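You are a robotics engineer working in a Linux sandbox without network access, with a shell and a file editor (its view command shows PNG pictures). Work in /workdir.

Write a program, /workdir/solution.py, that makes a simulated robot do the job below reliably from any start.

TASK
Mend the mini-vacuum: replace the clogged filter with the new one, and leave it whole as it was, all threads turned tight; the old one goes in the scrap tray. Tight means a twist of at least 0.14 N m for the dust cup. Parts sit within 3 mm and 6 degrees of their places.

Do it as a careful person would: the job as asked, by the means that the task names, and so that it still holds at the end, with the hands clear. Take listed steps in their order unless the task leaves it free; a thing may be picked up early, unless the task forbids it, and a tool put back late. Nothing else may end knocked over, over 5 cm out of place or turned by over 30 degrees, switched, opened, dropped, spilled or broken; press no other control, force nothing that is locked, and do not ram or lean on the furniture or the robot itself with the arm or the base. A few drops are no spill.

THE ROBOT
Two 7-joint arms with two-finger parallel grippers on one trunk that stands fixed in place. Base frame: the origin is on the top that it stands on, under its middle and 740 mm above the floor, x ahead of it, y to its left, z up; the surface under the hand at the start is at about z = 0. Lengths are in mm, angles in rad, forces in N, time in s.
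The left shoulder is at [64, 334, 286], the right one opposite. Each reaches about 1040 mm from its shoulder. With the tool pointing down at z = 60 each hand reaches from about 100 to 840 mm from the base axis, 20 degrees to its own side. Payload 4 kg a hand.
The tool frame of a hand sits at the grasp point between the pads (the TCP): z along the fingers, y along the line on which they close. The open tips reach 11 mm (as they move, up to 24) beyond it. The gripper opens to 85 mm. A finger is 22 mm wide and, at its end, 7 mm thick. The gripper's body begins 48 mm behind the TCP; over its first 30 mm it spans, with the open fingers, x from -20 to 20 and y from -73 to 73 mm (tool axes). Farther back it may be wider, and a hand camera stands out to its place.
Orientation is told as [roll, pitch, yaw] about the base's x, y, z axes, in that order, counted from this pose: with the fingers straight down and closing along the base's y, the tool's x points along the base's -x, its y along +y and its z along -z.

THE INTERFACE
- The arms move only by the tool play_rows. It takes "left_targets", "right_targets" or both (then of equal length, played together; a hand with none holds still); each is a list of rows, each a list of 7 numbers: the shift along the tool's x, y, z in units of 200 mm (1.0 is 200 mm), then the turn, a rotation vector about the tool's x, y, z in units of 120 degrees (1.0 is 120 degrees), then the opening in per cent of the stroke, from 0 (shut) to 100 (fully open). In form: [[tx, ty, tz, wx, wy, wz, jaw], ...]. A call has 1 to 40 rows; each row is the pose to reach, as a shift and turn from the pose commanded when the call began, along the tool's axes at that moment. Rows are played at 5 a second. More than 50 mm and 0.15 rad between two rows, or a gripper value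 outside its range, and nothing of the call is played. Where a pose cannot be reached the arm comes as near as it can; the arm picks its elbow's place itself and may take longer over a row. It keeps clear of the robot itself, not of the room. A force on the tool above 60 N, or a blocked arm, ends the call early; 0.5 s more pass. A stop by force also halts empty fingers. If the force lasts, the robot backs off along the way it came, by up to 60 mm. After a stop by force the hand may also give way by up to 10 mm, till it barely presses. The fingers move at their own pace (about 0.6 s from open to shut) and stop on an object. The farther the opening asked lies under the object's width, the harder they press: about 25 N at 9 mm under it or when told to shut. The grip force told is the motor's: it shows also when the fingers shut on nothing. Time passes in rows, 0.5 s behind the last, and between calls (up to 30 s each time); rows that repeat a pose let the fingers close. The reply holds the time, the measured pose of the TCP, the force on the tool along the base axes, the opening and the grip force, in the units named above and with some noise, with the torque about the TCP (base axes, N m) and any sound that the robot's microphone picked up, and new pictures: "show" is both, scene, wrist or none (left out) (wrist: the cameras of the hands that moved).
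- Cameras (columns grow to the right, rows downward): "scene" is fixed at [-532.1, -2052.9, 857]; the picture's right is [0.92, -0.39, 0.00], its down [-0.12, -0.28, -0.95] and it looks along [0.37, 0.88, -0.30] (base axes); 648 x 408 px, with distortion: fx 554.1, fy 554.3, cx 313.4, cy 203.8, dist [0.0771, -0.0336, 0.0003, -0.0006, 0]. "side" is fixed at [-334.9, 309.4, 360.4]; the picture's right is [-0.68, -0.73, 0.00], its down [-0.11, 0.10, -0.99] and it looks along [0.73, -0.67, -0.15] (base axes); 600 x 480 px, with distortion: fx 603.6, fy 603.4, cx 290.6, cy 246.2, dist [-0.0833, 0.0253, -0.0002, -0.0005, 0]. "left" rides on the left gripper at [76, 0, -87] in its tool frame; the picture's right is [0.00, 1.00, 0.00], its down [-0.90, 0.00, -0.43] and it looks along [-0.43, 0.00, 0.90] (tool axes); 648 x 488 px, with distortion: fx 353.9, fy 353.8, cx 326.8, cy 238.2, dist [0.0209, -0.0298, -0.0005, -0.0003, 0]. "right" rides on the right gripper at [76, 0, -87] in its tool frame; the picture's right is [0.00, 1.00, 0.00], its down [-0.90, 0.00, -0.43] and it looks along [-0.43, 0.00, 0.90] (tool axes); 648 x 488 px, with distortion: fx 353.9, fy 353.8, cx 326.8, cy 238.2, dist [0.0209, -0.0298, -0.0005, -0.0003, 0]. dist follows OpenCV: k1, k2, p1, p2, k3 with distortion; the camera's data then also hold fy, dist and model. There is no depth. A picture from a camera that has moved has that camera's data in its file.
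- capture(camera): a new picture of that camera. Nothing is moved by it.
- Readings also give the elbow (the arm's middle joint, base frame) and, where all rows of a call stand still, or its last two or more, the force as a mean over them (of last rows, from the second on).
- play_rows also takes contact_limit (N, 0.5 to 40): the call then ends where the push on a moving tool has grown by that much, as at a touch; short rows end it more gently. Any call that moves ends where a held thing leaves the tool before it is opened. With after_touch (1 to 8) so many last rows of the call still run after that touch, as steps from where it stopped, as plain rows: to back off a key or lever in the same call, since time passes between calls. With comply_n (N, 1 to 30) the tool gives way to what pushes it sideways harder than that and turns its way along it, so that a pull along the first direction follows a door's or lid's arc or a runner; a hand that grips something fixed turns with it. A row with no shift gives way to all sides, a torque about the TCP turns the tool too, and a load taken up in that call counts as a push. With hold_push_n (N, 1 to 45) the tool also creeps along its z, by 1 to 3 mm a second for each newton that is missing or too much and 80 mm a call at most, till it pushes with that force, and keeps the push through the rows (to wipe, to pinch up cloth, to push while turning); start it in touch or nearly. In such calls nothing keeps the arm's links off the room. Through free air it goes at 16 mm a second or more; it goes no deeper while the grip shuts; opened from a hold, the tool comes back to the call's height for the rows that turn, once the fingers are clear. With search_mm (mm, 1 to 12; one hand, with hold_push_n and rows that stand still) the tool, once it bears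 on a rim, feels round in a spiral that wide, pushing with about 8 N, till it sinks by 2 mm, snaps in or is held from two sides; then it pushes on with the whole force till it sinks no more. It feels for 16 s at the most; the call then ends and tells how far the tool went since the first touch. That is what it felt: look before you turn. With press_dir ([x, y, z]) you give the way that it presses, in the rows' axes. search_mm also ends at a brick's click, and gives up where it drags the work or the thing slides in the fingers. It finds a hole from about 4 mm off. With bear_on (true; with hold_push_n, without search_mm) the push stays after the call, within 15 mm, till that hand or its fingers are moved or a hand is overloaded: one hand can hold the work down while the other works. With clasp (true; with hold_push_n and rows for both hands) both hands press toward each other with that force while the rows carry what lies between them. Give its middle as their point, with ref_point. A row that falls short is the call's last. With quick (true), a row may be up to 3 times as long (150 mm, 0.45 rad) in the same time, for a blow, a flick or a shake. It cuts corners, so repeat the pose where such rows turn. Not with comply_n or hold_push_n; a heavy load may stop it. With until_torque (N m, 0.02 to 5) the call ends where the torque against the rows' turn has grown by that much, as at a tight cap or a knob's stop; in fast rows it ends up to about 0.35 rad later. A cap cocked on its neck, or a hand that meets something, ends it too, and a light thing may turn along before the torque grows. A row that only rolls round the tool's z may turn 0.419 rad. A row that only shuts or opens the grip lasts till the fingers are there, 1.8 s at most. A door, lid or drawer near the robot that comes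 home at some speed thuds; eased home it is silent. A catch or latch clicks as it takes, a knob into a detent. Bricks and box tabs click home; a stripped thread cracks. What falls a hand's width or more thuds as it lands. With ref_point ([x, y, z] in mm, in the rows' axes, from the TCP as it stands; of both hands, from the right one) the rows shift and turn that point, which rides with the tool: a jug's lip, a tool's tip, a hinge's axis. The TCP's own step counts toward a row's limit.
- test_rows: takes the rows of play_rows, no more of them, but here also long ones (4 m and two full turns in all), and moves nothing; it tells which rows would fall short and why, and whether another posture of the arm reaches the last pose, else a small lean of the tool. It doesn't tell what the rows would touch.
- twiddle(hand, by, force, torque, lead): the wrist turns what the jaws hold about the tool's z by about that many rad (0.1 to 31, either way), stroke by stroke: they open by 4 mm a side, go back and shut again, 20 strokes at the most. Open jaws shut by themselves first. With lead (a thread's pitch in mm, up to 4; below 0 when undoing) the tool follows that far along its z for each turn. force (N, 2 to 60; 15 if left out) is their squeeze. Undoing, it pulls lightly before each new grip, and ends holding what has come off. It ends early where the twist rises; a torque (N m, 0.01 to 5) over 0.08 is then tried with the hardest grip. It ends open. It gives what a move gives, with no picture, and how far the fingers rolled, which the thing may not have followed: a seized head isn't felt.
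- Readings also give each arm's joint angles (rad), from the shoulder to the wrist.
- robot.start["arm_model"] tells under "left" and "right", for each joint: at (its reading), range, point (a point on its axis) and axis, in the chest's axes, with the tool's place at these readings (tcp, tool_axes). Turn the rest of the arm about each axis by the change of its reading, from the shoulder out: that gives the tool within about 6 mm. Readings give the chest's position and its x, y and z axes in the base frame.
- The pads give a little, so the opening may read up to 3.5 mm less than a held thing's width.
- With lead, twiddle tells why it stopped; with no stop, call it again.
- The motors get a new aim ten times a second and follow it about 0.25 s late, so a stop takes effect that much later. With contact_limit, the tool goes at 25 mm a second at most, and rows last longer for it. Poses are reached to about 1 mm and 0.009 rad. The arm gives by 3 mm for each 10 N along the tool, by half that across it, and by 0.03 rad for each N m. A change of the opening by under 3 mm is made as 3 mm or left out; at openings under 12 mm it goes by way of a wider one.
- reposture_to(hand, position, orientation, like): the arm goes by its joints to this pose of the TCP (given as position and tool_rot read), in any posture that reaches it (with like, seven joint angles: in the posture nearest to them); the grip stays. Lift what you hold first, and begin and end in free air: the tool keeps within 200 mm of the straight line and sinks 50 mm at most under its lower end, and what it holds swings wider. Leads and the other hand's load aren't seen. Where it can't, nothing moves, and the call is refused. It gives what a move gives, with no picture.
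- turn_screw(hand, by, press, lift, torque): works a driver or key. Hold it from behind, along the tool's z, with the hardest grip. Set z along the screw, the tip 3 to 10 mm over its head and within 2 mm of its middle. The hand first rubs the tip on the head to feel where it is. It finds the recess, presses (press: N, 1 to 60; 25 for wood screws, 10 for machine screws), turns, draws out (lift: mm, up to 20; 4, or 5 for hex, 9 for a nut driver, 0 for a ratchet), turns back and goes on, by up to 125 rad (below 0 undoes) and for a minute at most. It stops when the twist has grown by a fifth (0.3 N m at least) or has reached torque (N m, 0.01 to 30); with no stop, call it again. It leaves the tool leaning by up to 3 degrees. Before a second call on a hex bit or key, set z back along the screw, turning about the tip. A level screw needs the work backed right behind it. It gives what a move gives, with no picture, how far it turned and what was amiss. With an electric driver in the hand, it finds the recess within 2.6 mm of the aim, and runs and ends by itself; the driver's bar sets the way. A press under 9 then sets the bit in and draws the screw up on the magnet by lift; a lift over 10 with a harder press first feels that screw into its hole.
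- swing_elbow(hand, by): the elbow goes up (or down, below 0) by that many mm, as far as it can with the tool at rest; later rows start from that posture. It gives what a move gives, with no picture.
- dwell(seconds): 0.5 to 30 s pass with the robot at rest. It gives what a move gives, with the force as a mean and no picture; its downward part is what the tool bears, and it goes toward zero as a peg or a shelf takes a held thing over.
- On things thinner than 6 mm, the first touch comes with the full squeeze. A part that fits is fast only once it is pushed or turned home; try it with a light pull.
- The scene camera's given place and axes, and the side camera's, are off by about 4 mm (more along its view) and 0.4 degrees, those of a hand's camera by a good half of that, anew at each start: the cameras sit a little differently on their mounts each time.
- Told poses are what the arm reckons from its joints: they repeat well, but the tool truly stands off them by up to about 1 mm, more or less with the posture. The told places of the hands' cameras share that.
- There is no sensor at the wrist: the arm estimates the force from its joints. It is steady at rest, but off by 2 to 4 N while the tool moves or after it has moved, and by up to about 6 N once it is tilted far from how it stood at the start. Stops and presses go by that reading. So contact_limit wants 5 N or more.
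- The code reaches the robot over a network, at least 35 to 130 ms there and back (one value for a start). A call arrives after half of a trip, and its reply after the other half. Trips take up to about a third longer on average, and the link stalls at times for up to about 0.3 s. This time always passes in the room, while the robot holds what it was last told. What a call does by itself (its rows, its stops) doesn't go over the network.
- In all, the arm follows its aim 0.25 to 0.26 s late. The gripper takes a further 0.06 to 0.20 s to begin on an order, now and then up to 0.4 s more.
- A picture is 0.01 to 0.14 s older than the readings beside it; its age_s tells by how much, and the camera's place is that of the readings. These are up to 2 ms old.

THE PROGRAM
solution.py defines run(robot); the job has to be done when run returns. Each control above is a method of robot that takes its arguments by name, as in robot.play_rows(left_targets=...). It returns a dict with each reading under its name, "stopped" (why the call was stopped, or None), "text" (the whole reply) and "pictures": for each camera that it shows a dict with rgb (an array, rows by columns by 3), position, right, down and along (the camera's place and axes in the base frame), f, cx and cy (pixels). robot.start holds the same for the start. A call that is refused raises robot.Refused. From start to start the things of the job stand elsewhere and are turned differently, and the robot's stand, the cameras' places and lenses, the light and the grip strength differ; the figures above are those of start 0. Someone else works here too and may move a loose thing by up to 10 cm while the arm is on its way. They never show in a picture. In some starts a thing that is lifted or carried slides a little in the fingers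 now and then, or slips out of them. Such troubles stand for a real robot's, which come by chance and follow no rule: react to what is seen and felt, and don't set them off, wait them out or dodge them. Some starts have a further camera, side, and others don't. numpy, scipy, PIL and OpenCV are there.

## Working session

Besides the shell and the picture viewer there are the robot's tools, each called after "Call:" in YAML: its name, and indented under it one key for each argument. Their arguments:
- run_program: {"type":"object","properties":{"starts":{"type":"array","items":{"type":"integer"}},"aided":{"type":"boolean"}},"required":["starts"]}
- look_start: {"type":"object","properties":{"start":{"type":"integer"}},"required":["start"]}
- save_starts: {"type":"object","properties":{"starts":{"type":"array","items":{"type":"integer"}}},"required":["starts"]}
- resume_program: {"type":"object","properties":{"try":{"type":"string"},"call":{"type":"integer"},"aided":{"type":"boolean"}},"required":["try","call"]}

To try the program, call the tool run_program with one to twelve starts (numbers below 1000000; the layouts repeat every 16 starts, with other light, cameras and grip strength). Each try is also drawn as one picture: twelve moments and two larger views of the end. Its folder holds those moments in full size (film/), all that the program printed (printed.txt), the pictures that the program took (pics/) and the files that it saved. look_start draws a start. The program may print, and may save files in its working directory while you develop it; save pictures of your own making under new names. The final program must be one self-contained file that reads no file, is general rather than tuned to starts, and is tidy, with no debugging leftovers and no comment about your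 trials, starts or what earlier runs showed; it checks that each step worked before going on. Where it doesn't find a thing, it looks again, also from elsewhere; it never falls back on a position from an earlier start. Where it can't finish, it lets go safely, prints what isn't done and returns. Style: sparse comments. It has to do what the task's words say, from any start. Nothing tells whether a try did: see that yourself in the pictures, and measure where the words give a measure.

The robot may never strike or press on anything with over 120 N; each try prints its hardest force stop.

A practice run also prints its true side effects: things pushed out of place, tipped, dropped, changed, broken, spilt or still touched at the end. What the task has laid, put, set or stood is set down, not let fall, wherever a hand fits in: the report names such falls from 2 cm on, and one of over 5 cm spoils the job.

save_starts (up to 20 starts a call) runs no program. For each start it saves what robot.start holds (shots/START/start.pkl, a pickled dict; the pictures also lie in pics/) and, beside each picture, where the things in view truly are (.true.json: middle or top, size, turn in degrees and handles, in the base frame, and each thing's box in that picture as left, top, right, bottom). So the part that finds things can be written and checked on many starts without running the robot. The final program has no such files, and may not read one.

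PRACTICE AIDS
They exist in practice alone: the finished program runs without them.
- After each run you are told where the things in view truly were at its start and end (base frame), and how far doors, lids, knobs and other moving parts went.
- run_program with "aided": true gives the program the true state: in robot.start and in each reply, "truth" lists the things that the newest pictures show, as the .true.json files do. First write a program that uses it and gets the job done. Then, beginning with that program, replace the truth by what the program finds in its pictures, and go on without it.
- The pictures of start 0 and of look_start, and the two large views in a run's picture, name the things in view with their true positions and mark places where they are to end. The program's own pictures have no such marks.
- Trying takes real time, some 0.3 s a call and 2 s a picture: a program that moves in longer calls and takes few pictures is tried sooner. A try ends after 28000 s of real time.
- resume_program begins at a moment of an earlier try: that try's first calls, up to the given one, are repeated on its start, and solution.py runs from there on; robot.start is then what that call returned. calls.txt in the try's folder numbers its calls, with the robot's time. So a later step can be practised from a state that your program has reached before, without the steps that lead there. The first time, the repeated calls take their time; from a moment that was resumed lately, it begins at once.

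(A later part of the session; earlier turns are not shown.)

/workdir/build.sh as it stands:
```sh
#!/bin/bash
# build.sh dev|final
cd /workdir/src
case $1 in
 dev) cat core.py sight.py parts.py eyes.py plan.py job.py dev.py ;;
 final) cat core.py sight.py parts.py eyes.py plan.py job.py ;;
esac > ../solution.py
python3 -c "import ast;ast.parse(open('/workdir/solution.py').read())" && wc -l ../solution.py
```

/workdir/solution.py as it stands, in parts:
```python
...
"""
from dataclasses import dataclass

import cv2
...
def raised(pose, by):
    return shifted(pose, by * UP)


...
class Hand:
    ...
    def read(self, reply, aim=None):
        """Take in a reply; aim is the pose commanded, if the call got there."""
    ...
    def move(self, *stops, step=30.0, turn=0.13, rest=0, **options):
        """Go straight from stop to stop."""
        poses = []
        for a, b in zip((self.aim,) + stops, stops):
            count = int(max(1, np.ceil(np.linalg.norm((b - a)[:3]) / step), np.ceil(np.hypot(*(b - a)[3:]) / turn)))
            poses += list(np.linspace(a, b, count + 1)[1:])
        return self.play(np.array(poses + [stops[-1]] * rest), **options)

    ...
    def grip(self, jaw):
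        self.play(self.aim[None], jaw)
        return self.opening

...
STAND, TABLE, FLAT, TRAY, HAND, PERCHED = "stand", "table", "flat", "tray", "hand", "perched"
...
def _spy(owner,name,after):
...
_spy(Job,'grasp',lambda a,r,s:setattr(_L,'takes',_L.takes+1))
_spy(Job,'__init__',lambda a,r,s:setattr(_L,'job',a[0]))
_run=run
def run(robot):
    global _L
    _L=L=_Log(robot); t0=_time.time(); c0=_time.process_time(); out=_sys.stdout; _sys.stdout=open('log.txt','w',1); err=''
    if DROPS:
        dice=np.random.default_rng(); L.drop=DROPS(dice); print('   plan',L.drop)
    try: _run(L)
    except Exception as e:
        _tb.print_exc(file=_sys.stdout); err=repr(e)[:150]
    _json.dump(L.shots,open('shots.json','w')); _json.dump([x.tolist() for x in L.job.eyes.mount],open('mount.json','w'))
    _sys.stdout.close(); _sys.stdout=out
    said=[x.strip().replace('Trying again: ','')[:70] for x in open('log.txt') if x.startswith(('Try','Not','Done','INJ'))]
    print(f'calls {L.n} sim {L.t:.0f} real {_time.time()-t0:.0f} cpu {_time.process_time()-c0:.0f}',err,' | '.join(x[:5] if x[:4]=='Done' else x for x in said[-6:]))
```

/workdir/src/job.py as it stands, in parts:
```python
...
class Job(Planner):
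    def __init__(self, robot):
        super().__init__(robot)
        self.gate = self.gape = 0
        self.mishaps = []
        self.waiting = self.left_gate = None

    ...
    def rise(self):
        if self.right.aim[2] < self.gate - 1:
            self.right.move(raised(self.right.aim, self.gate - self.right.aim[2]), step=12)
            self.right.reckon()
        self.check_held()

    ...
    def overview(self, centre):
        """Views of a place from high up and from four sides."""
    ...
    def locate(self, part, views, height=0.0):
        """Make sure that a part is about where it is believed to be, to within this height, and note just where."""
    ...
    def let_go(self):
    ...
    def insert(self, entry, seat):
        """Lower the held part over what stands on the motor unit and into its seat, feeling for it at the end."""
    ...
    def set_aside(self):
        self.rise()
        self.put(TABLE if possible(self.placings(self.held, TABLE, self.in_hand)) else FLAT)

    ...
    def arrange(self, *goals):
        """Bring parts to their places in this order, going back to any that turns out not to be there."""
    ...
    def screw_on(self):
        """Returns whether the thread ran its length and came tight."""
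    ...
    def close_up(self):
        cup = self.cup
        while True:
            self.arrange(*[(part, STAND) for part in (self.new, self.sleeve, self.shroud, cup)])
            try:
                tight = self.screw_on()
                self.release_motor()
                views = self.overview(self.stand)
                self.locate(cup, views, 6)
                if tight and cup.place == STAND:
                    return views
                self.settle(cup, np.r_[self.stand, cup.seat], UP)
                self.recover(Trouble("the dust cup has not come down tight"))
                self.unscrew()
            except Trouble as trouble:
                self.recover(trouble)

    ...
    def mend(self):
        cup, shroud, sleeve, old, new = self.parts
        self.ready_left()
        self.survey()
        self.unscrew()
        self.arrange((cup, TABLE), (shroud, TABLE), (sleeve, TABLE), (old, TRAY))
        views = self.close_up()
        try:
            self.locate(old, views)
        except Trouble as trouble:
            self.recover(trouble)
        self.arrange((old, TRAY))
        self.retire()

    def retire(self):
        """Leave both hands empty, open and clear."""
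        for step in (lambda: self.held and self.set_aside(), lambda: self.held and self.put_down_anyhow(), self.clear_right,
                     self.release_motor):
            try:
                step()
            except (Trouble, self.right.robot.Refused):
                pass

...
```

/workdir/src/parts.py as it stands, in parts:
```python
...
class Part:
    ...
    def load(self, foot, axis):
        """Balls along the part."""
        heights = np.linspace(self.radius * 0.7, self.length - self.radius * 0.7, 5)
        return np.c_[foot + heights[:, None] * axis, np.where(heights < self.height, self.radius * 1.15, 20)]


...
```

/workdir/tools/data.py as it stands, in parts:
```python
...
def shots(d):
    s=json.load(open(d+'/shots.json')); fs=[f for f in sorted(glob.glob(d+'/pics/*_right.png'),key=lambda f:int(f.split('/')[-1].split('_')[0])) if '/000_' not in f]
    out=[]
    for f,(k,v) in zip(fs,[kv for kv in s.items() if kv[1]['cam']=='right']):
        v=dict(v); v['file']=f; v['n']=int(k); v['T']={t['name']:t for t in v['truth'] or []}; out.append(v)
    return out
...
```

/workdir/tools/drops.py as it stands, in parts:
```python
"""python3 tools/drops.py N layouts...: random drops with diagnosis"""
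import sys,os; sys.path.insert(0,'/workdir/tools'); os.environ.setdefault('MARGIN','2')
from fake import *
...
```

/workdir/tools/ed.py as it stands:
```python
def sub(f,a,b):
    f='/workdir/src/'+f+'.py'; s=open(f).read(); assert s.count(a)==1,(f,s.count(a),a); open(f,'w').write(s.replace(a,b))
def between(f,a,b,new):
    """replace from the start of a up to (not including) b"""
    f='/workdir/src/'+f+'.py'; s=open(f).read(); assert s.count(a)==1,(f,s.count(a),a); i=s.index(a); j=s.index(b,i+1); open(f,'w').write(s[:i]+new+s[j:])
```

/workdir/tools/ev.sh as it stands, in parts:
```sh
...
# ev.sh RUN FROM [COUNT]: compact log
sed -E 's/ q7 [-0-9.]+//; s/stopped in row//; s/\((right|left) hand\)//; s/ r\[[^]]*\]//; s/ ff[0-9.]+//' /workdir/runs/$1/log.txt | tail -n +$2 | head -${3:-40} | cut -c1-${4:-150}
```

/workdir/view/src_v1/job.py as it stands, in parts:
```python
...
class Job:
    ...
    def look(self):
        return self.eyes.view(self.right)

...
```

```bash
cd /workdir; cat > /tmp/e.py <<'E'
import sys; sys.path.insert(0,'/workdir/tools')
from ed import *
sub('core','from dataclasses import dataclass\n','from contextlib import suppress\nfrom dataclasses import dataclass\n')
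s=open('/workdir/src/job.py').read(); i=s.index('    def retire(self):')
s=s[:i]+'''    def empty_right(self):
        with suppress(Exception):
            if self.held:
                self.set_aside()
        if self.held:
            self.right.move(raised(self.right.aim, 20 - self.right.aim[2]), step=4, contact_limit=6)
            self.let_go()

    def clear_right(self):
        if self.gate:
            self.right.grip(self.gape)
        self.gate = 330
        self.rise()

    def retire(self):
        """Leave both hands empty, open and clear; a step that fails does not keep the others from being tried."""
        for step in (self.empty_right, self.clear_right, self.release_motor):
            with suppress(Exception):
                step()

    def undone(self):
        missing = [f"the {part.name} is not in its seat" for part in (self.new, self.sleeve, self.shroud, self.cup)
                   if part.place != STAND]
        if not self.tight:
            missing.append("the dust cup has not been turned tight")
        if self.old.place != TRAY:
            missing.append("the clogged filter is not in the scrap tray")
        return missing


def run(robot):
    job = Job(robot)
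    try:
        job.mend()
        print("Done: the new filter is in, the dust cup is tight and the old filter is in the scrap tray.")
    except Exception as trouble:
        print(f"Stopped, because {trouble}.")
        print(f"Not done: {'; '.join(job.undone()) or 'the last check'}.")
    job.retire()
'''
open('/workdir/src/job.py','w').write(s)
sub('job','''        self.arrange((old, TRAY))
        self.retire()
''','''        self.arrange((old, TRAY))
''')
sub('job','''        self.mishaps = []
''','''        self.mishaps, self.tight = [], False
''')
sub('job','''                views = self.overview(self.stand)
                self.locate(cup, views, 6)
                if tight and cup.place == STAND:
                    return views
''','''                views = self.overview(self.stand) or [self.eyes.look()]
                self.locate(cup, views, 6)
                self.tight = came_tight and cup.place == STAND
                if self.tight:
                    return views
''')
sub('job','                tight = self.screw_on()','                came_tight = self.screw_on()')
sub('dev',"x.startswith(('Try','Not','Done','INJ'))","x.startswith(('Try','Stop','Done','INJ'))")
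sub('dev',"_spy(Job,'__init__'","""def _mend(s,f=Job.mend):
    try: f(s)
    except Exception: _tb.print_exc(file=_sys.stdout); raise
Job.mend=_mend
_spy(Job,'__init__'""")
E
python3 /tmp/e.py; ./build.sh dev; grep -n "^DROPS" solution.py; timeout 500 python3 tools/fake.py 0 5 10 2>&1 | cut -c1-260
```

```text
1638 ../solution.py
1552:DROPS=False
0 [230.0, -200.0] 8s T335  t:dus66 p:dus12 t:dus63 p:dus(136,-44)144 t:mes-144 p:mes(122,82)-108 t:foa-144 p:foa(-60,96)-90 t:clo-144/10 p:clo(44,-144)168/10 t:new(-86,-163)162/40 p:new-144/40 t:foa(-60,96)-102 p:foa-144 t:mes(122,82)-114 p:mes-144 t:dus(136,-
5 [280.0, -200.0] 9s T335  t:dus60 p:dus5 t:dus56 p:dus(136,-44)144 t:mes-150 p:mes(122,82)-108 t:foa-150 p:foa(-60,96)-90 t:clo-150 p:clo(97,-164)-144 t:new(-115,-36)-90/30 p:new-156/30 t:foa(-60,96)-102 p:foa-150 t:mes(122,82)-114 p:mes-150 t:dus(136,-44)-16
10 [330.0, -300.0] 12s T337  t:dus36 p:dus-19 t:dus32 p:dus(136,-142)-144 t:mes-174 p:mes(122,82)-108 t:foa-174 p:foa(136,-16)144 t:clo-174/20 p:clo(-147,-133)144/20 t:new(1,-104)132 p:new-174 t:foa(136,-16)150 p:foa-174 t:mes(122,82)-114 p:mes-174 t:dus(136,-
```

Call:
run_program:
  starts: [240,241,242,243,244,245,246,247,248,249,250,251]
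  aided: true

```text
start 240: the program ran to its end; ended at 456 s after 256 calls; force stops 0; side effects: none; picture: runs/040_start240/film.png
truly, at the start (base frame, mm): vacuum motor unit middle [230.0, -200.0, 69.0], turned -90.0 degrees; new filter middle [144.0, -363.0, 30.0], turned -21.0 degrees; dust cup middle [230.0, -200.0, 168.0], turned -90.0 degrees; crevice nozzle middle [230.0, -200.0, 227.0], turned -90.0 degrees; scrap top [274.0, -344.0, 4.0], turned -104.0 degrees; mophead leaflet middle [339.0, -660.0, 133.0], turned -90.0 degrees; light switch rocker middle [685.0, -650.0, 453.0], turned to 7.0 degrees (shut -7.0, open 7.0); green spray head middle [385.0, 9.0, 56.0], turned -90.0 degrees; blue spray head middle [310.0, 9.0, 56.0], turned -90.0 degrees; scrap tray middle [274.0, -344.0, 15.0], turned -104.0 degrees; yellow spray head middle [235.0, 9.0, 56.0], turned -90.0 degrees; vacuum leaflet middle [564.0, -239.0, 133.0], turned -90.0 degrees; swivel post middle [120.0, -450.0, 28.0], turned 0.0 degrees; peg board middle [310.0, 5.0, 26.0], turned -90.0 degrees
truly, at the end (base frame, mm): vacuum motor unit middle [230.0, -201.0, 69.0], turned -90.0 degrees; new filter middle [230.0, -201.0, 140.0], turned 35.0 degrees; dust cup middle [230.0, -201.0, 168.0], turned -96.0 degrees; crevice nozzle middle [230.0, -201.0, 227.0], turned -96.0 degrees; clogged filter middle [276.0, -344.0, 34.0], turned -138.0 degrees; scrap top [274.0, -344.0, 4.0], turned -104.0 degrees; sprayer leaflet middle [569.0, 250.0, 133.0], turned -90.0 degrees; yellow spray head middle [235.0, 9.0, 56.0], turned -90.0 degrees; dosing cup middle [155.0, -5.0, 28.0], turned -90.0 degrees; blue spray head middle [310.0, 9.0, 56.0], turned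 -90.0 degrees; scrap tray middle [274.0, -344.0, 15.0], turned -104.0 degrees; green spray head middle [385.0, 9.0, 56.0], turned -90.0 degrees; green screw collar middle [155.0, 70.0, 18.0], turned -90.0 degrees; peg board middle [310.0, 5.0, 26.0], turned -90.0 degrees
truly, parts that move: light switch rocker turns from -7 (shut) to 7 (open) degrees: 7 at the start, 7 to 7 on the way, 7 at the end
calls 256 sim 456 real 709 cpu 31  Done:

start 241: the program ran to its end; ended at 406 s after 235 calls; force stops 0; side effects: none; picture: runs/040_start241/film.png
truly, at the start (base frame, mm): vacuum motor unit middle [280.0, -200.0, 69.0], turned -90.0 degrees; new filter middle [310.0, -80.0, 30.0], turned -118.0 degrees; dust cup middle [280.0, -200.0, 168.0], turned -90.0 degrees; crevice nozzle middle [280.0, -200.0, 227.0], turned -90.0 degrees; scrap top [249.0, -328.0, 4.0], turned -89.0 degrees; mophead leaflet middle [389.0, -660.0, 133.0], turned -90.0 degrees; blue spray head middle [360.0, 9.0, 56.0], turned -90.0 degrees; green spray head middle [435.0, 9.0, 56.0], turned -90.0 degrees; yellow spray head middle [285.0, 9.0, 56.0], turned -90.0 degrees; swivel post middle [170.0, -450.0, 28.0], turned 0.0 degrees; scrap tray middle [249.0, -328.0, 15.0], turned -89.0 degrees; peg board middle [360.0, 5.0, 26.0], turned -90.0 degrees
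truly, at the end (base frame, mm): vacuum motor unit middle [281.0, -200.0, 69.0], turned -90.0 degrees; new filter middle [282.0, -200.0, 140.0], turned -179.0 degrees; dust cup middle [281.0, -200.0, 168.0], turned -91.0 degrees; crevice nozzle middle [281.0, -200.0, 227.0], turned -91.0 degrees; clogged filter middle [251.0, -327.0, 34.0], turned -102.0 degrees; scrap top [249.0, -328.0, 4.0], turned -89.0 degrees; yellow spray head middle [285.0, 9.0, 56.0], turned -90.0 degrees; sprayer leaflet middle [619.0, 250.0, 133.0], turned -90.0 degrees; dosing cup middle [205.0, -5.0, 28.0], turned -90.0 degrees; blue spray head middle [360.0, 9.0, 56.0], turned -90.0 degrees; scrap tray middle [249.0, -328.0, 15.0], turned -89.0 degrees; green spray head middle [435.0, 9.0, 56.0], turned -90.0 degrees; green screw collar middle [205.0, 70.0, 18.0], turned -90.0 degrees; peg board middle [360.0, 5.0, 26.0], turned -90.0 degrees
calls 235 sim 405 real 655 cpu 30  Done:

start 242: the program ran to its end; ended at 399 s after 228 calls; force stops 0; side effects: none; picture: runs/040_start242/film.png
truly, at the start (base frame, mm): vacuum motor unit middle [230.0, -200.0, 69.0], turned -90.0 degrees; new filter middle [188.0, -134.0, 30.0], turned 31.0 degrees; dust cup middle [230.0, -200.0, 168.0], turned -90.0 degrees; crevice nozzle middle [230.0, -200.0, 227.0], turned -90.0 degrees; scrap top [229.0, -348.0, 4.0], turned -94.0 degrees; green spray head middle [385.0, 9.0, 56.0], turned -90.0 degrees; vacuum leaflet middle [560.0, -232.0, 133.0], turned -90.0 degrees; blue spray head middle [310.0, 9.0, 56.0], turned -90.0 degrees; mophead leaflet middle [339.0, -660.0, 133.0], turned -90.0 degrees; light switch rocker middle [685.0, -650.0, 453.0], turned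 to 7.0 degrees (shut -7.0, open 7.0); yellow spray head middle [235.0, 9.0, 56.0], turned -90.0 degrees; peg board middle [310.0, 5.0, 26.0], turned -90.0 degrees; scrap tray middle [229.0, -348.0, 15.0], turned -94.0 degrees; sprayer leaflet middle [569.0, 250.0, 133.0], turned -90.0 degrees; dosing cup middle [155.0, -5.0, 28.0], turned -90.0 degrees
truly, at the end (base frame, mm): vacuum motor unit middle [230.0, -199.0, 69.0], turned -95.0 degrees; new filter middle [231.0, -199.0, 140.0], turned -40.0 degrees; dust cup middle [230.0, -199.0, 168.0], turned -95.0 degrees; crevice nozzle middle [230.0, -199.0, 227.0], turned -95.0 degrees; clogged filter middle [229.0, -348.0, 34.0], turned -156.0 degrees; scrap top [229.0, -348.0, 4.0], turned -94.0 degrees; sprayer leaflet middle [569.0, 250.0, 133.0], turned -90.0 degrees; yellow spray head middle [235.0, 9.0, 56.0], turned -90.0 degrees; dosing cup middle [155.0, -5.0, 28.0], turned -90.0 degrees; blue spray head middle [310.0, 9.0, 56.0], turned -90.0 degrees; scrap tray middle [229.0, -348.0, 15.0], turned -94.0 degrees; green spray head middle [385.0, 9.0, 56.0], turned -90.0 degrees; green screw collar middle [155.0, 70.0, 18.0], turned -90.0 degrees; peg board middle [310.0, 5.0, 26.0], turned -90.0 degrees; swivel post middle [120.0, -450.0, 28.0], turned 0.0 degrees
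truly, parts that move: light switch rocker turns from -7 (shut) to 7 (open) degrees: 7 at the start, 7 to 7 on the way, 7 at the end
calls 228 sim 399 real 673 cpu 26  Done:

start 243: the program ran to its end; ended at 415 s after 227 calls; force stops 0; side effects: none; picture: runs/040_start243/film.png
truly, at the start (base frame, mm): vacuum motor unit middle [230.0, -200.0, 69.0], turned -90.0 degrees; new filter middle [155.0, -143.0, 30.0], turned 159.0 degrees; dust cup middle [230.0, -200.0, 168.0], turned -90.0 degrees; crevice nozzle middle [230.0, -200.0, 227.0], turned -90.0 degrees; scrap top [279.0, -344.0, 4.0], turned -59.0 degrees; green spray head middle [385.0, 9.0, 56.0], turned -90.0 degrees; vacuum leaflet middle [556.0, -226.0, 133.0], turned -92.0 degrees; blue spray head middle [310.0, 9.0, 56.0], turned -90.0 degrees; yellow spray head middle [235.0, 9.0, 56.0], turned -90.0 degrees; peg board middle [310.0, 5.0, 26.0], turned -90.0 degrees; light switch rocker middle [685.0, -650.0, 453.0], turned to 7.0 degrees (shut -7.0, open 7.0); mophead leaflet middle [339.0, -660.0, 133.0], turned -90.0 degrees; scrap tray middle [279.0, -344.0, 15.0], turned -59.0 degrees; sprayer leaflet middle [569.0, 250.0, 133.0], turned -90.0 degrees; dosing cup middle [155.0, -5.0, 28.0], turned -90.0 degrees; green screw collar middle [155.0, 70.0, 18.0], turned -90.0 degrees
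truly, at the end (base frame, mm): vacuum motor unit middle [229.0, -201.0, 69.0], turned -89.0 degrees; dust cup middle [229.0, -201.0, 168.0], turned -92.0 degrees; crevice nozzle middle [229.0, -201.0, 227.0], turned -92.0 degrees; clogged filter middle [279.0, -342.0, 34.0], turned -120.0 degrees; scrap top [279.0, -344.0, 4.0], turned -59.0 degrees; sprayer leaflet middle [569.0, 250.0, 133.0], turned -90.0 degrees; yellow spray head middle [235.0, 9.0, 56.0], turned -90.0 degrees; dosing cup middle [155.0, -5.0, 28.0], turned -90.0 degrees; blue spray head middle [310.0, 9.0, 56.0], turned -90.0 degrees; scrap tray middle [279.0, -344.0, 15.0], turned -59.0 degrees; green spray head middle [385.0, 9.0, 56.0], turned -90.0 degrees; green screw collar middle [155.0, 70.0, 18.0], turned -90.0 degrees; peg board middle [310.0, 5.0, 26.0], turned -90.0 degrees; swivel post middle [120.0, -450.0, 28.0], turned 0.0 degrees
truly, parts that move: light switch rocker turns from -7 (shut) to 7 (open) degrees: 7 at the start, 7 to 7 on the way, 7 at the end
calls 227 sim 415 real 683 cpu 28  Done:

start 244: the program ran to its end; ended at 534 s after 268 calls; force stops 0; side effects: none; picture: runs/040_start244/film.png
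truly, at the start (base frame, mm): vacuum motor unit middle [280.0, -200.0, 69.0], turned -90.0 degrees; new filter middle [184.0, -147.0, 30.0], turned 19.0 degrees; dust cup middle [280.0, -200.0, 168.0], turned -90.0 degrees; crevice nozzle middle [280.0, -200.0, 227.0], turned -90.0 degrees; scrap top [229.0, -332.0, 4.0], turned -114.0 degrees; mophead leaflet middle [389.0, -660.0, 133.0], turned -90.0 degrees; light switch rocker middle [735.0, -650.0, 453.0], turned to 7.0 degrees (shut -7.0, open 7.0); blue spray head middle [360.0, 9.0, 56.0], turned -90.0 degrees; green spray head middle [435.0, 9.0, 56.0], turned -90.0 degrees; yellow spray head middle [285.0, 9.0, 56.0], turned -90.0 degrees; peg board middle [360.0, 5.0, 26.0], turned -90.0 degrees
truly, at the end (base frame, mm): vacuum motor unit middle [280.0, -201.0, 69.0], turned -89.0 degrees; new filter middle [280.0, -201.0, 140.0], turned -48.0 degrees; dust cup middle [280.0, -201.0, 168.0], turned -178.0 degrees; crevice nozzle middle [280.0, -201.0, 227.0], turned -178.0 degrees; clogged filter middle [230.0, -331.0, 34.0], turned -128.0 degrees; scrap top [229.0, -332.0, 4.0], turned -114.0 degrees; yellow spray head middle [285.0, 9.0, 56.0], turned -90.0 degrees; sprayer leaflet middle [619.0, 250.0, 133.0], turned -90.0 degrees; dosing cup middle [205.0, -5.0, 28.0], turned -90.0 degrees; blue spray head middle [360.0, 9.0, 56.0], turned -90.0 degrees; scrap tray middle [229.0, -332.0, 15.0], turned -114.0 degrees; green spray head middle [435.0, 9.0, 56.0], turned -90.0 degrees; green screw collar middle [205.0, 70.0, 18.0], turned -90.0 degrees; peg board middle [360.0, 5.0, 26.0], turned -90.0 degrees
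truly, parts that move: light switch rocker turns from -7 (shut) to 7 (open) degrees: 7 at the start, 7 to 7 on the way, 7 at the end
calls 268 sim 534 real 779 cpu 70  the dust cup slipped out of the fingers. | Done:

start 245: the program ran to its end; ended at 418 s after 233 calls; force stops 0; side effects: none; picture: runs/040_start245/film.png
truly, at the start (base frame, mm): vacuum motor unit middle [280.0, -200.0, 69.0], turned -90.0 degrees; new filter middle [165.0, -236.0, 30.0], turned -57.0 degrees; dust cup middle [280.0, -200.0, 168.0], turned -90.0 degrees; crevice nozzle middle [280.0, -200.0, 227.0], turned -90.0 degrees; scrap top [377.0, -364.0, 4.0], turned -87.0 degrees; green spray head middle [435.0, 9.0, 56.0], turned -90.0 degrees; blue spray head middle [360.0, 9.0, 56.0], turned -90.0 degrees; yellow spray head middle [285.0, 9.0, 56.0], turned -90.0 degrees; mophead leaflet middle [389.0, -660.0, 133.0], turned -90.0 degrees; light switch rocker middle [735.0, -650.0, 453.0], turned to 7.0 degrees (shut -7.0, open 7.0); peg board middle [360.0, 5.0, 26.0], turned -90.0 degrees; vacuum leaflet middle [599.0, -290.0, 133.0], turned -90.0 degrees; scrap tray middle [377.0, -364.0, 15.0], turned -87.0 degrees; dosing cup middle [205.0, -5.0, 28.0], turned -90.0 degrees; sprayer leaflet middle [619.0, 250.0, 133.0], turned -90.0 degrees; swivel post middle [170.0, -450.0, 28.0], turned 0.0 degrees
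truly, at the end (base frame, mm): vacuum motor unit middle [279.0, -199.0, 69.0], turned -90.0 degrees; new filter middle [280.0, -199.0, 140.0], turned -112.0 degrees; dust cup middle [279.0, -199.0, 174.0], turned 87.0 degrees; crevice nozzle middle [279.0, -199.0, 233.0], turned 87.0 degrees; clogged filter middle [377.0, -362.0, 34.0], turned -90.0 degrees; scrap top [377.0, -364.0, 4.0], turned -87.0 degrees; yellow spray head middle [285.0, 9.0, 56.0], turned -90.0 degrees; blue spray head middle [360.0, 9.0, 56.0], turned -90.0 degrees; dosing cup middle [205.0, -5.0, 28.0], turned -90.0 degrees; sprayer leaflet middle [619.0, 250.0, 133.0], turned -90.0 degrees; green spray head middle [435.0, 9.0, 56.0], turned -90.0 degrees; scrap tray middle [377.0, -364.0, 15.0], turned -87.0 degrees; peg board middle [360.0, 5.0, 26.0], turned -90.0 degrees; vacuum leaflet middle [599.0, -290.0, 133.0], turned -90.0 degrees; swivel post middle [170.0, -450.0, 28.0], turned 0.0 degrees; green screw collar middle [205.0, 70.0, 18.0], turned -90.0 degrees
truly, parts that move: light switch rocker turns from -7 (shut) to 7 (open) degrees: 7 at the start, 7 to 7 on the way, 7 at the end
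calls 233 sim 418 real 537 cpu 28  the left hand met something beside the motor unit. | the left hand met something beside the motor unit. | the left hand met something beside the motor unit. | the left hand met something beside the motor unit. | Stopped, because the left hand met something beside the motor unit.

start 246: the program ran to its end; ended at 436 s after 236 calls; force stops 0; side effects: none; picture: runs/040_start246/film.png
truly, at the start (base frame, mm): vacuum motor unit middle [330.0, -200.0, 69.0], turned -90.0 degrees; new filter middle [188.0, -392.0, 30.0], turned 53.0 degrees; dust cup middle [330.0, -200.0, 168.0], turned -90.0 degrees; crevice nozzle middle [330.0, -200.0, 227.0], turned -90.0 degrees; scrap top [330.0, -357.0, 4.0], turned -95.0 degrees; yellow spray head middle [335.0, 9.0, 56.0], turned -90.0 degrees; blue spray head middle [410.0, 9.0, 56.0], turned -90.0 degrees; green spray head middle [485.0, 9.0, 56.0], turned -90.0 degrees; scrap tray middle [330.0, -357.0, 15.0], turned -95.0 degrees; swivel post middle [220.0, -450.0, 28.0], turned 0.0 degrees; mophead leaflet middle [439.0, -660.0, 133.0], turned -90.0 degrees; dosing cup middle [255.0, -5.0, 28.0], turned -90.0 degrees; peg board middle [410.0, 5.0, 26.0], turned -90.0 degrees
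truly, at the end (base frame, mm): vacuum motor unit middle [329.0, -200.0, 69.0], turned -90.0 degrees; new filter middle [329.0, -200.0, 140.0], turned 162.0 degrees; dust cup middle [329.0, -200.0, 168.0], turned -92.0 degrees; crevice nozzle middle [329.0, -200.0, 227.0], turned -92.0 degrees; clogged filter middle [330.0, -357.0, 34.0], turned -144.0 degrees; scrap top [330.0, -357.0, 4.0], turned -95.0 degrees; yellow spray head middle [335.0, 9.0, 56.0], turned -90.0 degrees; sprayer leaflet middle [669.0, 250.0, 133.0], turned -90.0 degrees; dosing cup middle [255.0, -5.0, 28.0], turned -90.0 degrees; blue spray head middle [410.0, 9.0, 56.0], turned -90.0 degrees; green spray head middle [485.0, 9.0, 56.0], turned -90.0 degrees; scrap tray middle [330.0, -357.0, 15.0], turned -95.0 degrees; green screw collar middle [255.0, 70.0, 18.0], turned -90.0 degrees; peg board middle [410.0, 5.0, 26.0], turned -90.0 degrees
calls 236 sim 436 real 700 cpu 31  Done:

start 247: the program ran to its end; ended at 407 s after 227 calls; force stops 0; side effects: none; picture: runs/040_start247/film.png
truly, at the start (base frame, mm): vacuum motor unit middle [280.0, -300.0, 69.0], turned -90.0 degrees; new filter middle [140.0, -341.0, 30.0], turned -48.0 degrees; dust cup middle [280.0, -300.0, 168.0], turned -90.0 degrees; crevice nozzle middle [280.0, -300.0, 227.0], turned -90.0 degrees; scrap top [269.0, -428.0, 4.0], turned 15.0 degrees; blue spray head middle [360.0, -91.0, 56.0], turned -90.0 degrees; green spray head middle [435.0, -91.0, 56.0], turned -90.0 degrees; vacuum leaflet middle [609.0, -313.0, 133.0], turned -90.0 degrees; yellow spray head middle [285.0, -91.0, 56.0], turned -90.0 degrees; light switch rocker middle [735.0, -750.0, 453.0], turned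 to 7.0 degrees (shut -7.0, open 7.0); scrap tray middle [269.0, -428.0, 15.0], turned 15.0 degrees; peg board middle [360.0, -95.0, 26.0], turned -90.0 degrees; mophead leaflet middle [389.0, -760.0, 133.0], turned -90.0 degrees
truly, at the end (base frame, mm): vacuum motor unit middle [279.0, -299.0, 69.0], turned -90.0 degrees; new filter middle [280.0, -299.0, 140.0], turned -21.0 degrees; dust cup middle [279.0, -299.0, 168.0], turned -93.0 degrees; crevice nozzle middle [279.0, -299.0, 227.0], turned -93.0 degrees; clogged filter middle [270.0, -428.0, 34.0], turned -145.0 degrees; scrap top [269.0, -428.0, 4.0], turned 15.0 degrees; yellow spray head middle [285.0, -91.0, 56.0], turned -90.0 degrees; sprayer leaflet middle [619.0, 150.0, 133.0], turned -90.0 degrees; blue spray head middle [360.0, -91.0, 56.0], turned -90.0 degrees; dosing cup middle [205.0, -105.0, 28.0], turned -90.0 degrees; green spray head middle [435.0, -91.0, 56.0], turned -90.0 degrees; scrap tray middle [269.0, -428.0, 15.0], turned 15.0 degrees; green screw collar middle [205.0, -30.0, 18.0], turned -90.0 degrees; peg board middle [360.0, -95.0, 26.0], turned -90.0 degrees; yellow bottle middle [450.0, 360.0, 61.0], turned -90.0 degrees
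truly, parts that move: light switch rocker turns from -7 (shut) to 7 (open) degrees: 7 at the start, 7 to 7 on the way, 7 at the end
calls 227 sim 407 real 651 cpu 27  Done:

start 248: the program ran to its end; ended at 441 s after 243 calls; force stops 0; side effects: none; picture: runs/040_start248/film.png
truly, at the start (base frame, mm): vacuum motor unit middle [230.0, -200.0, 69.0], turned -90.0 degrees; new filter middle [335.0, -217.0, 30.0], turned 131.0 degrees; dust cup middle [230.0, -200.0, 168.0], turned -90.0 degrees; crevice nozzle middle [230.0, -200.0, 227.0], turned -90.0 degrees; scrap top [249.0, -347.0, 4.0], turned -158.0 degrees; mophead leaflet middle [339.0, -660.0, 133.0], turned -90.0 degrees; light switch rocker middle [685.0, -650.0, 453.0], turned to 7.0 degrees (shut -7.0, open 7.0); green spray head middle [385.0, 9.0, 56.0], turned -90.0 degrees; blue spray head middle [310.0, 9.0, 56.0], turned -90.0 degrees; yellow spray head middle [235.0, 9.0, 56.0], turned -90.0 degrees; scrap tray middle [249.0, -347.0, 15.0], turned -158.0 degrees; swivel post middle [120.0, -450.0, 28.0], turned 0.0 degrees; vacuum leaflet middle [561.0, -213.0, 133.0], turned -90.0 degrees; peg board middle [310.0, 5.0, 26.0], turned -90.0 degrees
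truly, at the end (base frame, mm): vacuum motor unit middle [230.0, -200.0, 69.0], turned -90.0 degrees; new filter middle [230.0, -200.0, 140.0], turned 157.0 degrees; dust cup middle [230.0, -200.0, 168.0], turned -92.0 degrees; crevice nozzle middle [230.0, -200.0, 227.0], turned -92.0 degrees; clogged filter middle [252.0, -345.0, 34.0], turned -101.0 degrees; scrap top [249.0, -347.0, 4.0], turned -158.0 degrees; sprayer leaflet middle [569.0, 250.0, 133.0], turned -90.0 degrees; yellow spray head middle [235.0, 9.0, 56.0], turned -90.0 degrees; dosing cup middle [155.0, -5.0, 28.0], turned -90.0 degrees; blue spray head middle [310.0, 9.0, 56.0], turned -90.0 degrees; scrap tray middle [249.0, -347.0, 15.0], turned -158.0 degrees; green spray head middle [385.0, 9.0, 56.0], turned -90.0 degrees; green screw collar middle [155.0, 70.0, 18.0], turned -90.0 degrees; peg board middle [310.0, 5.0, 26.0], turned -90.0 degrees; swivel post middle [120.0, -450.0, 28.0], turned 0.0 degrees
truly, parts that move: light switch rocker turns from -7 (shut) to 7 (open) degrees: 7 at the start, 7 to 7 on the way, 7 at the end
calls 243 sim 441 real 710 cpu 38  the mesh shroud is not where it was. | Done:

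start 249: the program ran to its end; ended at 406 s after 233 calls; force stops 0; side effects: none; picture: runs/040_start249/film.png
truly, at the start (base frame, mm): vacuum motor unit middle [230.0, -200.0, 69.0], turned -90.0 degrees; new filter middle [309.0, -181.0, 30.0], turned -3.0 degrees; dust cup middle [230.0, -200.0, 168.0], turned -90.0 degrees; crevice nozzle middle [230.0, -200.0, 227.0], turned -90.0 degrees; scrap top [278.0, -351.0, 4.0], turned -124.0 degrees; green spray head middle [385.0, 9.0, 56.0], turned -90.0 degrees; vacuum leaflet middle [546.0, -222.0, 133.0], turned -91.0 degrees; blue spray head middle [310.0, 9.0, 56.0], turned -90.0 degrees; yellow spray head middle [235.0, 9.0, 56.0], turned -90.0 degrees; peg board middle [310.0, 5.0, 26.0], turned -90.0 degrees; mophead leaflet middle [339.0, -660.0, 133.0], turned -90.0 degrees; scrap tray middle [278.0, -351.0, 15.0], turned -124.0 degrees
truly, at the end (base frame, mm): vacuum motor unit middle [230.0, -200.0, 69.0], turned -91.0 degrees; new filter middle [230.0, -200.0, 140.0], turned -21.0 degrees; dust cup middle [230.0, -200.0, 168.0], turned -92.0 degrees; crevice nozzle middle [230.0, -200.0, 227.0], turned -92.0 degrees; clogged filter middle [278.0, -351.0, 34.0], turned -138.0 degrees; scrap top [278.0, -351.0, 4.0], turned -124.0 degrees; sprayer leaflet middle [569.0, 250.0, 133.0], turned -90.0 degrees; yellow spray head middle [235.0, 9.0, 56.0], turned -90.0 degrees; dosing cup middle [155.0, -5.0, 28.0], turned -90.0 degrees; blue spray head middle [310.0, 9.0, 56.0], turned -90.0 degrees; scrap tray middle [278.0, -351.0, 15.0], turned -124.0 degrees; green spray head middle [385.0, 9.0, 56.0], turned -90.0 degrees; green screw collar middle [155.0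, 70.0, 18.0], turned -90.0 degrees; peg board middle [310.0, 5.0, 26.0], turned -90.0 degrees
calls 233 sim 405 real 718 cpu 25  Done:

start 250: the program ran to its end; ended at 419 s after 226 calls; force stops 0; side effects: none; picture: runs/040_start250/film.png
truly, at the start (base frame, mm): vacuum motor unit middle [330.0, -300.0, 69.0], turned -90.0 degrees; new filter middle [331.0, -404.0, 30.0], turned 163.0 degrees; dust cup middle [330.0, -300.0, 168.0], turned -90.0 degrees; crevice nozzle middle [330.0, -300.0, 227.0], turned -90.0 degrees; scrap top [183.0, -433.0, 4.0], turned -106.0 degrees; yellow spray head middle [335.0, -91.0, 56.0], turned -90.0 degrees; blue spray head middle [410.0, -91.0, 56.0], turned -90.0 degrees; green spray head middle [485.0, -91.0, 56.0], turned -90.0 degrees; peg board middle [410.0, -95.0, 26.0], turned -90.0 degrees; dosing cup middle [255.0, -105.0, 28.0], turned -90.0 degrees; green screw collar middle [255.0, -30.0, 18.0], turned -90.0 degrees; yellow screw collar middle [255.0, 40.0, 18.0], turned -90.0 degrees; blue screw collar middle [255.0, 110.0, 18.0], turned -90.0 degrees
truly, at the end (base frame, mm): vacuum motor unit middle [330.0, -300.0, 69.0], turned -90.0 degrees; new filter middle [330.0, -299.0, 140.0], turned -143.0 degrees; dust cup middle [330.0, -300.0, 168.0], turned -91.0 degrees; crevice nozzle middle [330.0, -300.0, 227.0], turned -91.0 degrees; clogged filter middle [186.0, -434.0, 34.0], turned -132.0 degrees; scrap top [183.0, -433.0, 4.0], turned -106.0 degrees; yellow spray head middle [335.0, -91.0, 56.0], turned -90.0 degrees; blue spray head middle [410.0, -91.0, 56.0], turned -90.0 degrees; dosing cup middle [255.0, -105.0, 28.0], turned -90.0 degrees; sprayer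 leaflet middle [669.0, 150.0, 133.0], turned -90.0 degrees; green spray head middle [485.0, -91.0, 56.0], turned -90.0 degrees; green screw collar middle [255.0, -30.0, 18.0], turned -90.0 degrees; peg board middle [410.0, -95.0, 26.0], turned -90.0 degrees; scrap tray middle [183.0, -433.0, 15.0], turned -106.0 degrees; yellow bottle middle [500.0, 360.0, 61.0], turned -90.0 degrees; green bottle middle [420.0, 360.0, 61.0], turned -90.0 degrees
calls 226 sim 419 real 667 cpu 30  Done:

start 251: the program ran to its end; ended at 403 s after 227 calls; force stops 0; side effects: none; picture: runs/040_start251/film.png
truly, at the start (base frame, mm): vacuum motor unit middle [330.0, -250.0, 69.0], turned -90.0 degrees; new filter middle [172.0, -246.0, 30.0], turned 139.0 degrees; dust cup middle [330.0, -250.0, 168.0], turned -90.0 degrees; crevice nozzle middle [330.0, -250.0, 227.0], turned -90.0 degrees; scrap top [283.0, -381.0, 4.0], turned -100.0 degrees; mophead leaflet middle [439.0, -710.0, 133.0], turned -90.0 degrees; blue spray head middle [410.0, -41.0, 56.0], turned -90.0 degrees; yellow spray head middle [335.0, -41.0, 56.0], turned -90.0 degrees; green spray head middle [485.0, -41.0, 56.0], turned -90.0 degrees; swivel post middle [220.0, -500.0, 28.0], turned 0.0 degrees; scrap tray middle [283.0, -381.0, 15.0], turned -100.0 degrees; peg board middle [410.0, -45.0, 26.0], turned -90.0 degrees; dosing cup middle [255.0, -55.0, 28.0], turned -90.0 degrees; green screw collar middle [255.0, 20.0, 18.0], turned -90.0 degrees
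truly, at the end (base frame, mm): vacuum motor unit middle [330.0, -249.0, 69.0], turned -93.0 degrees; new filter middle [329.0, -249.0, 140.0], turned 113.0 degrees; dust cup middle [330.0, -249.0, 168.0], turned -95.0 degrees; crevice nozzle middle [330.0, -249.0, 227.0], turned -95.0 degrees; clogged filter middle [284.0, -379.0, 34.0], turned -120.0 degrees; scrap top [283.0, -381.0, 4.0], turned -100.0 degrees; yellow spray head middle [335.0, -41.0, 56.0], turned -90.0 degrees; sprayer leaflet middle [669.0, 200.0, 133.0], turned -90.0 degrees; blue spray head middle [410.0, -41.0, 56.0], turned -90.0 degrees; dosing cup middle [255.0, -55.0, 28.0], turned -90.0 degrees; scrap tray middle [283.0, -381.0, 15.0], turned -100.0 degrees; green spray head middle [485.0, -41.0, 56.0], turned -90.0 degrees; green screw collar middle [255.0, 20.0, 18.0], turned -90.0 degrees; peg board middle [410.0, -45.0, 26.0], turned -90.0 degrees; yellow bottle middle [500.0, 410.0, 61.0], turned -90.0 degrees
calls 227 sim 403 real 678 cpu 30  Done:
```

```bash
cd /workdir; grep -nE " L |Try|locate dust" runs/040_start245/log.txt | sed -E 's/stopped in row//' | cut -c1-170 | head -50; echo; for f in runs/040*/log.txt; do grep -E " L  hold_motor" $f | sed -E 's/.*F\[([^]]*)\].*q7 [-0-9.]+/[\1]/' | tr '\n' ' ' | cut -c1-150; echo; done
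```

```text
1:2 t5 L  travel<ready_left p[440.4 229.6 450.0] r[0.01 0.53 2.88] F[-0.9 1.2 -0.5] o85.2 ff0.0 q7 -0.1
2:3 t11 L reposture_to ready_left<mend p[530.1 190.3 439.6] r[-0.01 1.36 2.78] F[-0.5 -0.6 -0.2] o85.2 ff0.1 q7 -0.3
23:26 t45 L  travel<hold_motor p[309.7 -166.4 157.4] r[-0.04 1.36 0.84] F[0.7 -1.4 0.8] o85.2 ff0.1 q7 -0.5
24:27 t48 L  hold_motor<take_cup p[285.2 -195.3 103.9] r[-0.02 1.36 0.85] F[0.8 0.0 0.6] o85.2 ff0.1 q7 -0.4
25:28 t49 L  trim<hold_motor p[284.2 -195.1 104.0] r[-0.03 1.36 0.84] F[2.3 -0.7 1.3] o85.2 ff0.0 q7 -0.4
26:29 t51 L  grip<hold_motor p[284.2 -195.1 103.8] r[0.00 1.36 0.87] F[1.4 -1.4 0.2] o55.5 ff29.0 q7 -0.4
29:   locate dust cup 0.61 stand at[279.4 -200.1 118.0] err[-0.6 -0.1 0.0] t0
32:   locate dust cup 0.56 stand at[279.6 -200.7 118.0] err[-0.4 -0.7 0.0] t0
54:   locate dust cup 0.78 table at[417.6 -232.1 0.0] err[-0.4 -0.1 0.0] t0
55:53 t111 L  grip<release_motor p[284.2 -195.0 103.7] r[0.00 1.36 0.87] F[1.5 -0.9 0.9] o85.2 ff0.1 q7 -0.4
56:54 t112 L  release_motor<arrange p[309.8 -164.7 157.3] r[-0.00 1.36 0.87] F[2.0 0.2 1.0] o85.2 ff0.0 q7 -0.5
57:56 t122 L  travel<release_motor p[531.5 190.8 439.2] r[0.02 1.36 2.80] F[-0.2 0.9 -1.2] o85.2 ff0.0 q7 -1.0
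207:   locate dust cup 0.69 table at[417.8 -232.0 0.0] err[-0.2 -0.0 0.0] t0
210:   locate dust cup 0.58 table at[418.3 -232.4 0.0] err[0.3 -0.4 0.0] t0
229:   locate dust cup 0.71 stand at[278.8 -199.2 124.0] err[-0.2 -0.2 0.0] t0
230:194 t347 L  travel<hold_motor p[304.9 -165.7 158.0] r[0.01 1.37 0.89] F[0.2 -0.3 0.8] o85.2 ff0.0 q7 -1.1
231:195 t349 L  hold_motor<take_cup p[293.6 -179.2 130.5] r[0.01 1.37 0.89] F[0.8 -0.3 2.0] o85.2 ff0.0 q7 -1.3 left hand out of reach, approached as far as the arm can: 
232:Trying again: the left hand met something beside the motor unit.
234:197 t350 L  grip<release_motor p[293.6 -179.1 130.6] r[-0.03 1.36 0.84] F[0.1 -1.1 1.9] o85.2 ff0.0 q7 -1.3
235:198 t352 L  release_motor<arrange p[307.5 -165.3 156.4] r[-0.01 1.36 0.86] F[-0.4 -1.1 0.3] o85.2 ff0.1 q7 -1.2
236:200 t357 L  travel<release_motor p[527.8 190.0 441.1] r[-0.02 1.36 2.77] F[-1.5 0.4 0.4] o85.2 ff0.1 q7 -1.7
237:202 t362 L  travel<hold_motor p[309.1 -166.3 156.5] r[-0.02 1.36 0.85] F[-0.2 -0.5 1.6] o85.2 ff0.1 q7 -1.1
238:203 t364 L  hold_motor<take_cup p[294.3 -179.7 126.2] r[-0.02 1.36 0.86] F[0.0 -2.1 1.5] o85.2 ff0.1 q7 -1.3 left hand out of reach, approached as far as the arm can:
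239:Trying again: the left hand met something beside the motor unit.
241:205 t366 L  grip<release_motor p[294.4 -179.7 126.3] r[0.02 1.36 0.90] F[0.1 -2.1 1.0] o85.2 ff0.1 q7 -1.3
242:206 t367 L  release_motor<arrange p[307.6 -165.3 156.3] r[0.01 1.36 0.88] F[0.3 -0.5 1.9] o85.2 ff0.0 q7 -1.2
243:208 t372 L  travel<release_motor p[531.4 189.3 439.3] r[0.02 1.36 2.81] F[-0.1 -0.7 0.0] o85.2 ff0.2 q7 -1.7
244:210 t377 L  travel<hold_motor p[306.6 -165.2 156.4] r[-0.01 1.36 0.86] F[2.5 -1.7 2.1] o85.2 ff0.0 q7 -1.1
245:211 t379 L  hold_motor<take_cup p[294.2 -178.9 129.6] r[-0.01 1.36 0.87] F[2.0 -1.4 2.5] o85.2 ff0.0 q7 -1.3 left hand out of reach, approached as far as the arm can:
246:Trying again: the left hand met something beside the motor unit.
248:213 t380 L  grip<release_motor p[294.2 -178.8 129.7] r[-0.01 1.36 0.86] F[2.0 -1.4 2.5] o85.2 ff0.0 q7 -1.3
249:214 t382 L  release_motor<arrange p[308.1 -165.2 156.7] r[-0.01 1.36 0.86] F[0.6 -0.3 0.6] o85.2 ff0.0 q7 -1.2
250:216 t386 L  travel<release_motor p[530.4 189.7 441.0] r[-0.01 1.36 2.78] F[-0.9 -1.0 -0.6] o85.2 ff0.0 q7 -1.7
251:218 t392 L  travel<hold_motor p[306.8 -166.4 156.9] r[0.00 1.36 0.88] F[0.5 -2.7 1.8] o85.2 ff0.1 q7 -1.1
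252:219 t394 L  hold_motor<take_cup p[294.7 -179.5 129.8] r[0.00 1.36 0.88] F[1.5 -1.0 0.6] o85.2 ff0.1 q7 -1.3 left hand out of reach, approached as far as the arm can: 
253:Trying again: the left hand met something beside the motor unit.
255:221 t395 L  grip<release_motor p[294.8 -179.5 130.0] r[0.00 1.36 0.88] F[1.5 -1.0 0.6] o85.2 ff0.0 q7 -1.3
256:222 t396 L  release_motor<arrange p[307.8 -164.7 156.7] r[-0.00 1.36 0.87] F[-1.0 -1.3 1.4] o85.2 ff0.1 q7 -1.2
257:224 t401 L  travel<release_motor p[528.7 191.3 439.7] r[-0.01 1.36 2.78] F[1.5 -0.5 -0.3] o85.2 ff0.0 q7 -1.7
258:226 t406 L  travel<hold_motor p[308.5 -167.0 157.2] r[-0.01 1.36 0.87] F[0.4 -1.6 0.8] o85.2 ff0.1 q7 -1.1
259:227 t409 L  hold_motor<take_cup p[293.7 -180.7 126.8] r[-0.01 1.36 0.87] F[0.3 -1.3 3.0] o85.2 ff0.0 q7 -1.3 left hand out of reach, approached as far as the arm can:
286:230 t412 L  grip<release_motor p[293.6 -180.8 127.0] r[0.03 1.36 0.92] F[1.7 -1.1 1.9] o85.2 ff0.0 q7 -1.3
287:231 t413 L  release_motor<retire p[306.9 -164.6 157.3] r[-0.00 1.36 0.87] F[-0.1 -1.2 1.7] o85.2 ff0.0 q7 -1.2
288:233 t418 L  travel<release_motor p[529.3 192.4 438.4] r[0.01 1.36 2.80] F[-0.1 -0.1 0.4] o85.2 ff0.0 q7 -1.7

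[-1.7 1.0 0.5] [-0.6 0.4 -0.8] 

[4.7 2.1 1.3] [4.9 3.1 1.9] 

[-1.6 0.4 1.7] [-0.4 1.3 1.5] 

[-2.6 0.0 -0.5] [-2.1 -1.1 0.7] 

[-3.5 0.7 0.1] [-3.5 -0.7 -0.8] 

[0.8 0.0 0.6] [0.8 -0.3 2.0] left hand out of reach, approached as far as the arm can: row 8 (row 8: joint 1, 5 at its end (1 is at the shoulder); sho

[2.8 4.1 -0.8] [3.1 3.4 0.3] 

[1.8 0.8 0.1] [1.0 1.4 1.3] 

[2.0 3.0 2.3] [3.9 1.7 2.2] 

[-0.2 0.2 4.8] [-0.7 -0.4 3.1] 

[-1.5 4.0 -0.6] [-2.4 4.7 -1.4] 

[-2.5 -0.2 3.5] [-2.0 0.9 3.0] 
```

```bash
cd /workdir; sed -n 231p runs/040_start245/log.txt | cut -c130-600; python3 - <<'E'
import json,pickle,numpy as np
s=pickle.load(open('/workdir/shots/5/start.pkl','rb'))
for j in s['arm_model']['left'] if isinstance(s['arm_model']['left'],list) else [s['arm_model']['left']]: print({k:(np.round(v,2).tolist()) for k,v in j.items() if k in('at','range')})
for r in range(240,252):
    S=json.load(open(f'/workdir/runs/040_start{r}/shots.json')); o=[]
    for k,v in S.items():
        rep=v['reply']
        if rep['left_opening']<60:
            q=np.round(rep['left_joint angles'],1).tolist()
            if not o or np.abs(np.subtract(o[-1],q)).max()>.15: o.append(q)
    print(r,o)
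S=json.load(open(f'/workdir/runs/040_start245/shots.json'))
o=[]
for k,v in S.items():
    q=np.round(v['reply']['left_joint angles'],1).tolist()
    if not o or np.abs(np.subtract(o[-1],q)).max()>.15: o.append(q); print(k,q)
E
```

```text
h, approached as far as the arm can: row 8 (row 8: joint 1, 5 at its end (1 is at the shoulder); short by 5.0 mm and 0.0 rad)
{'at': [0.88, 0.64, 0.24, 0.77, -0.14, 1.74, 2.43], 'range': [[-3.05, 3.05], [-2.2, 2.2], [-3.05, 3.05], [0.03, 2.53], [-3.05, 3.05], [-2.04, 2.04], [-3.05, 3.05]]}
240 [[0.6, 1.1, -0.1, 1.7, 1.7, -1.3, -0.3]]
241 [[0.6, 1.2, -0.1, 1.6, 1.8, -1.4, -0.4]]
242 [[0.6, 1.1, -0.1, 1.7, 1.7, -1.3, -0.3]]
243 [[0.6, 1.1, -0.1, 1.7, 1.7, -1.3, -0.3]]
244 [[0.6, 1.2, -0.1, 1.6, 1.8, -1.4, -0.4]]
245 [[0.6, 1.2, -0.1, 1.6, 1.8, -1.3, -0.4]]
246 [[0.5, 1.2, -0.1, 1.4, 1.8, -1.4, -0.5]]
247 [[0.7, 1.2, -0.2, 1.3, 1.8, -1.3, -0.6]]
248 [[0.6, 1.1, -0.1, 1.7, 1.7, -1.3, -0.3]]
249 [[0.6, 1.1, -0.1, 1.7, 1.7, -1.3, -0.3]]
250 [[0.6, 1.3, -0.1, 1.1, 1.8, -1.3, -0.8]]
251 [[0.6, 1.2, -0.1, 1.3, 1.8, -1.4, -0.6]]
6 [0.2, -0.1, 0.0, 2.4, 0.3, -0.5, -0.3]
32 [0.6, 1.2, -0.1, 1.6, 1.8, -1.3, -0.4]
59 [2.0, 0.4, 2.2, 2.4, 1.0, -0.8, -1.0]
```

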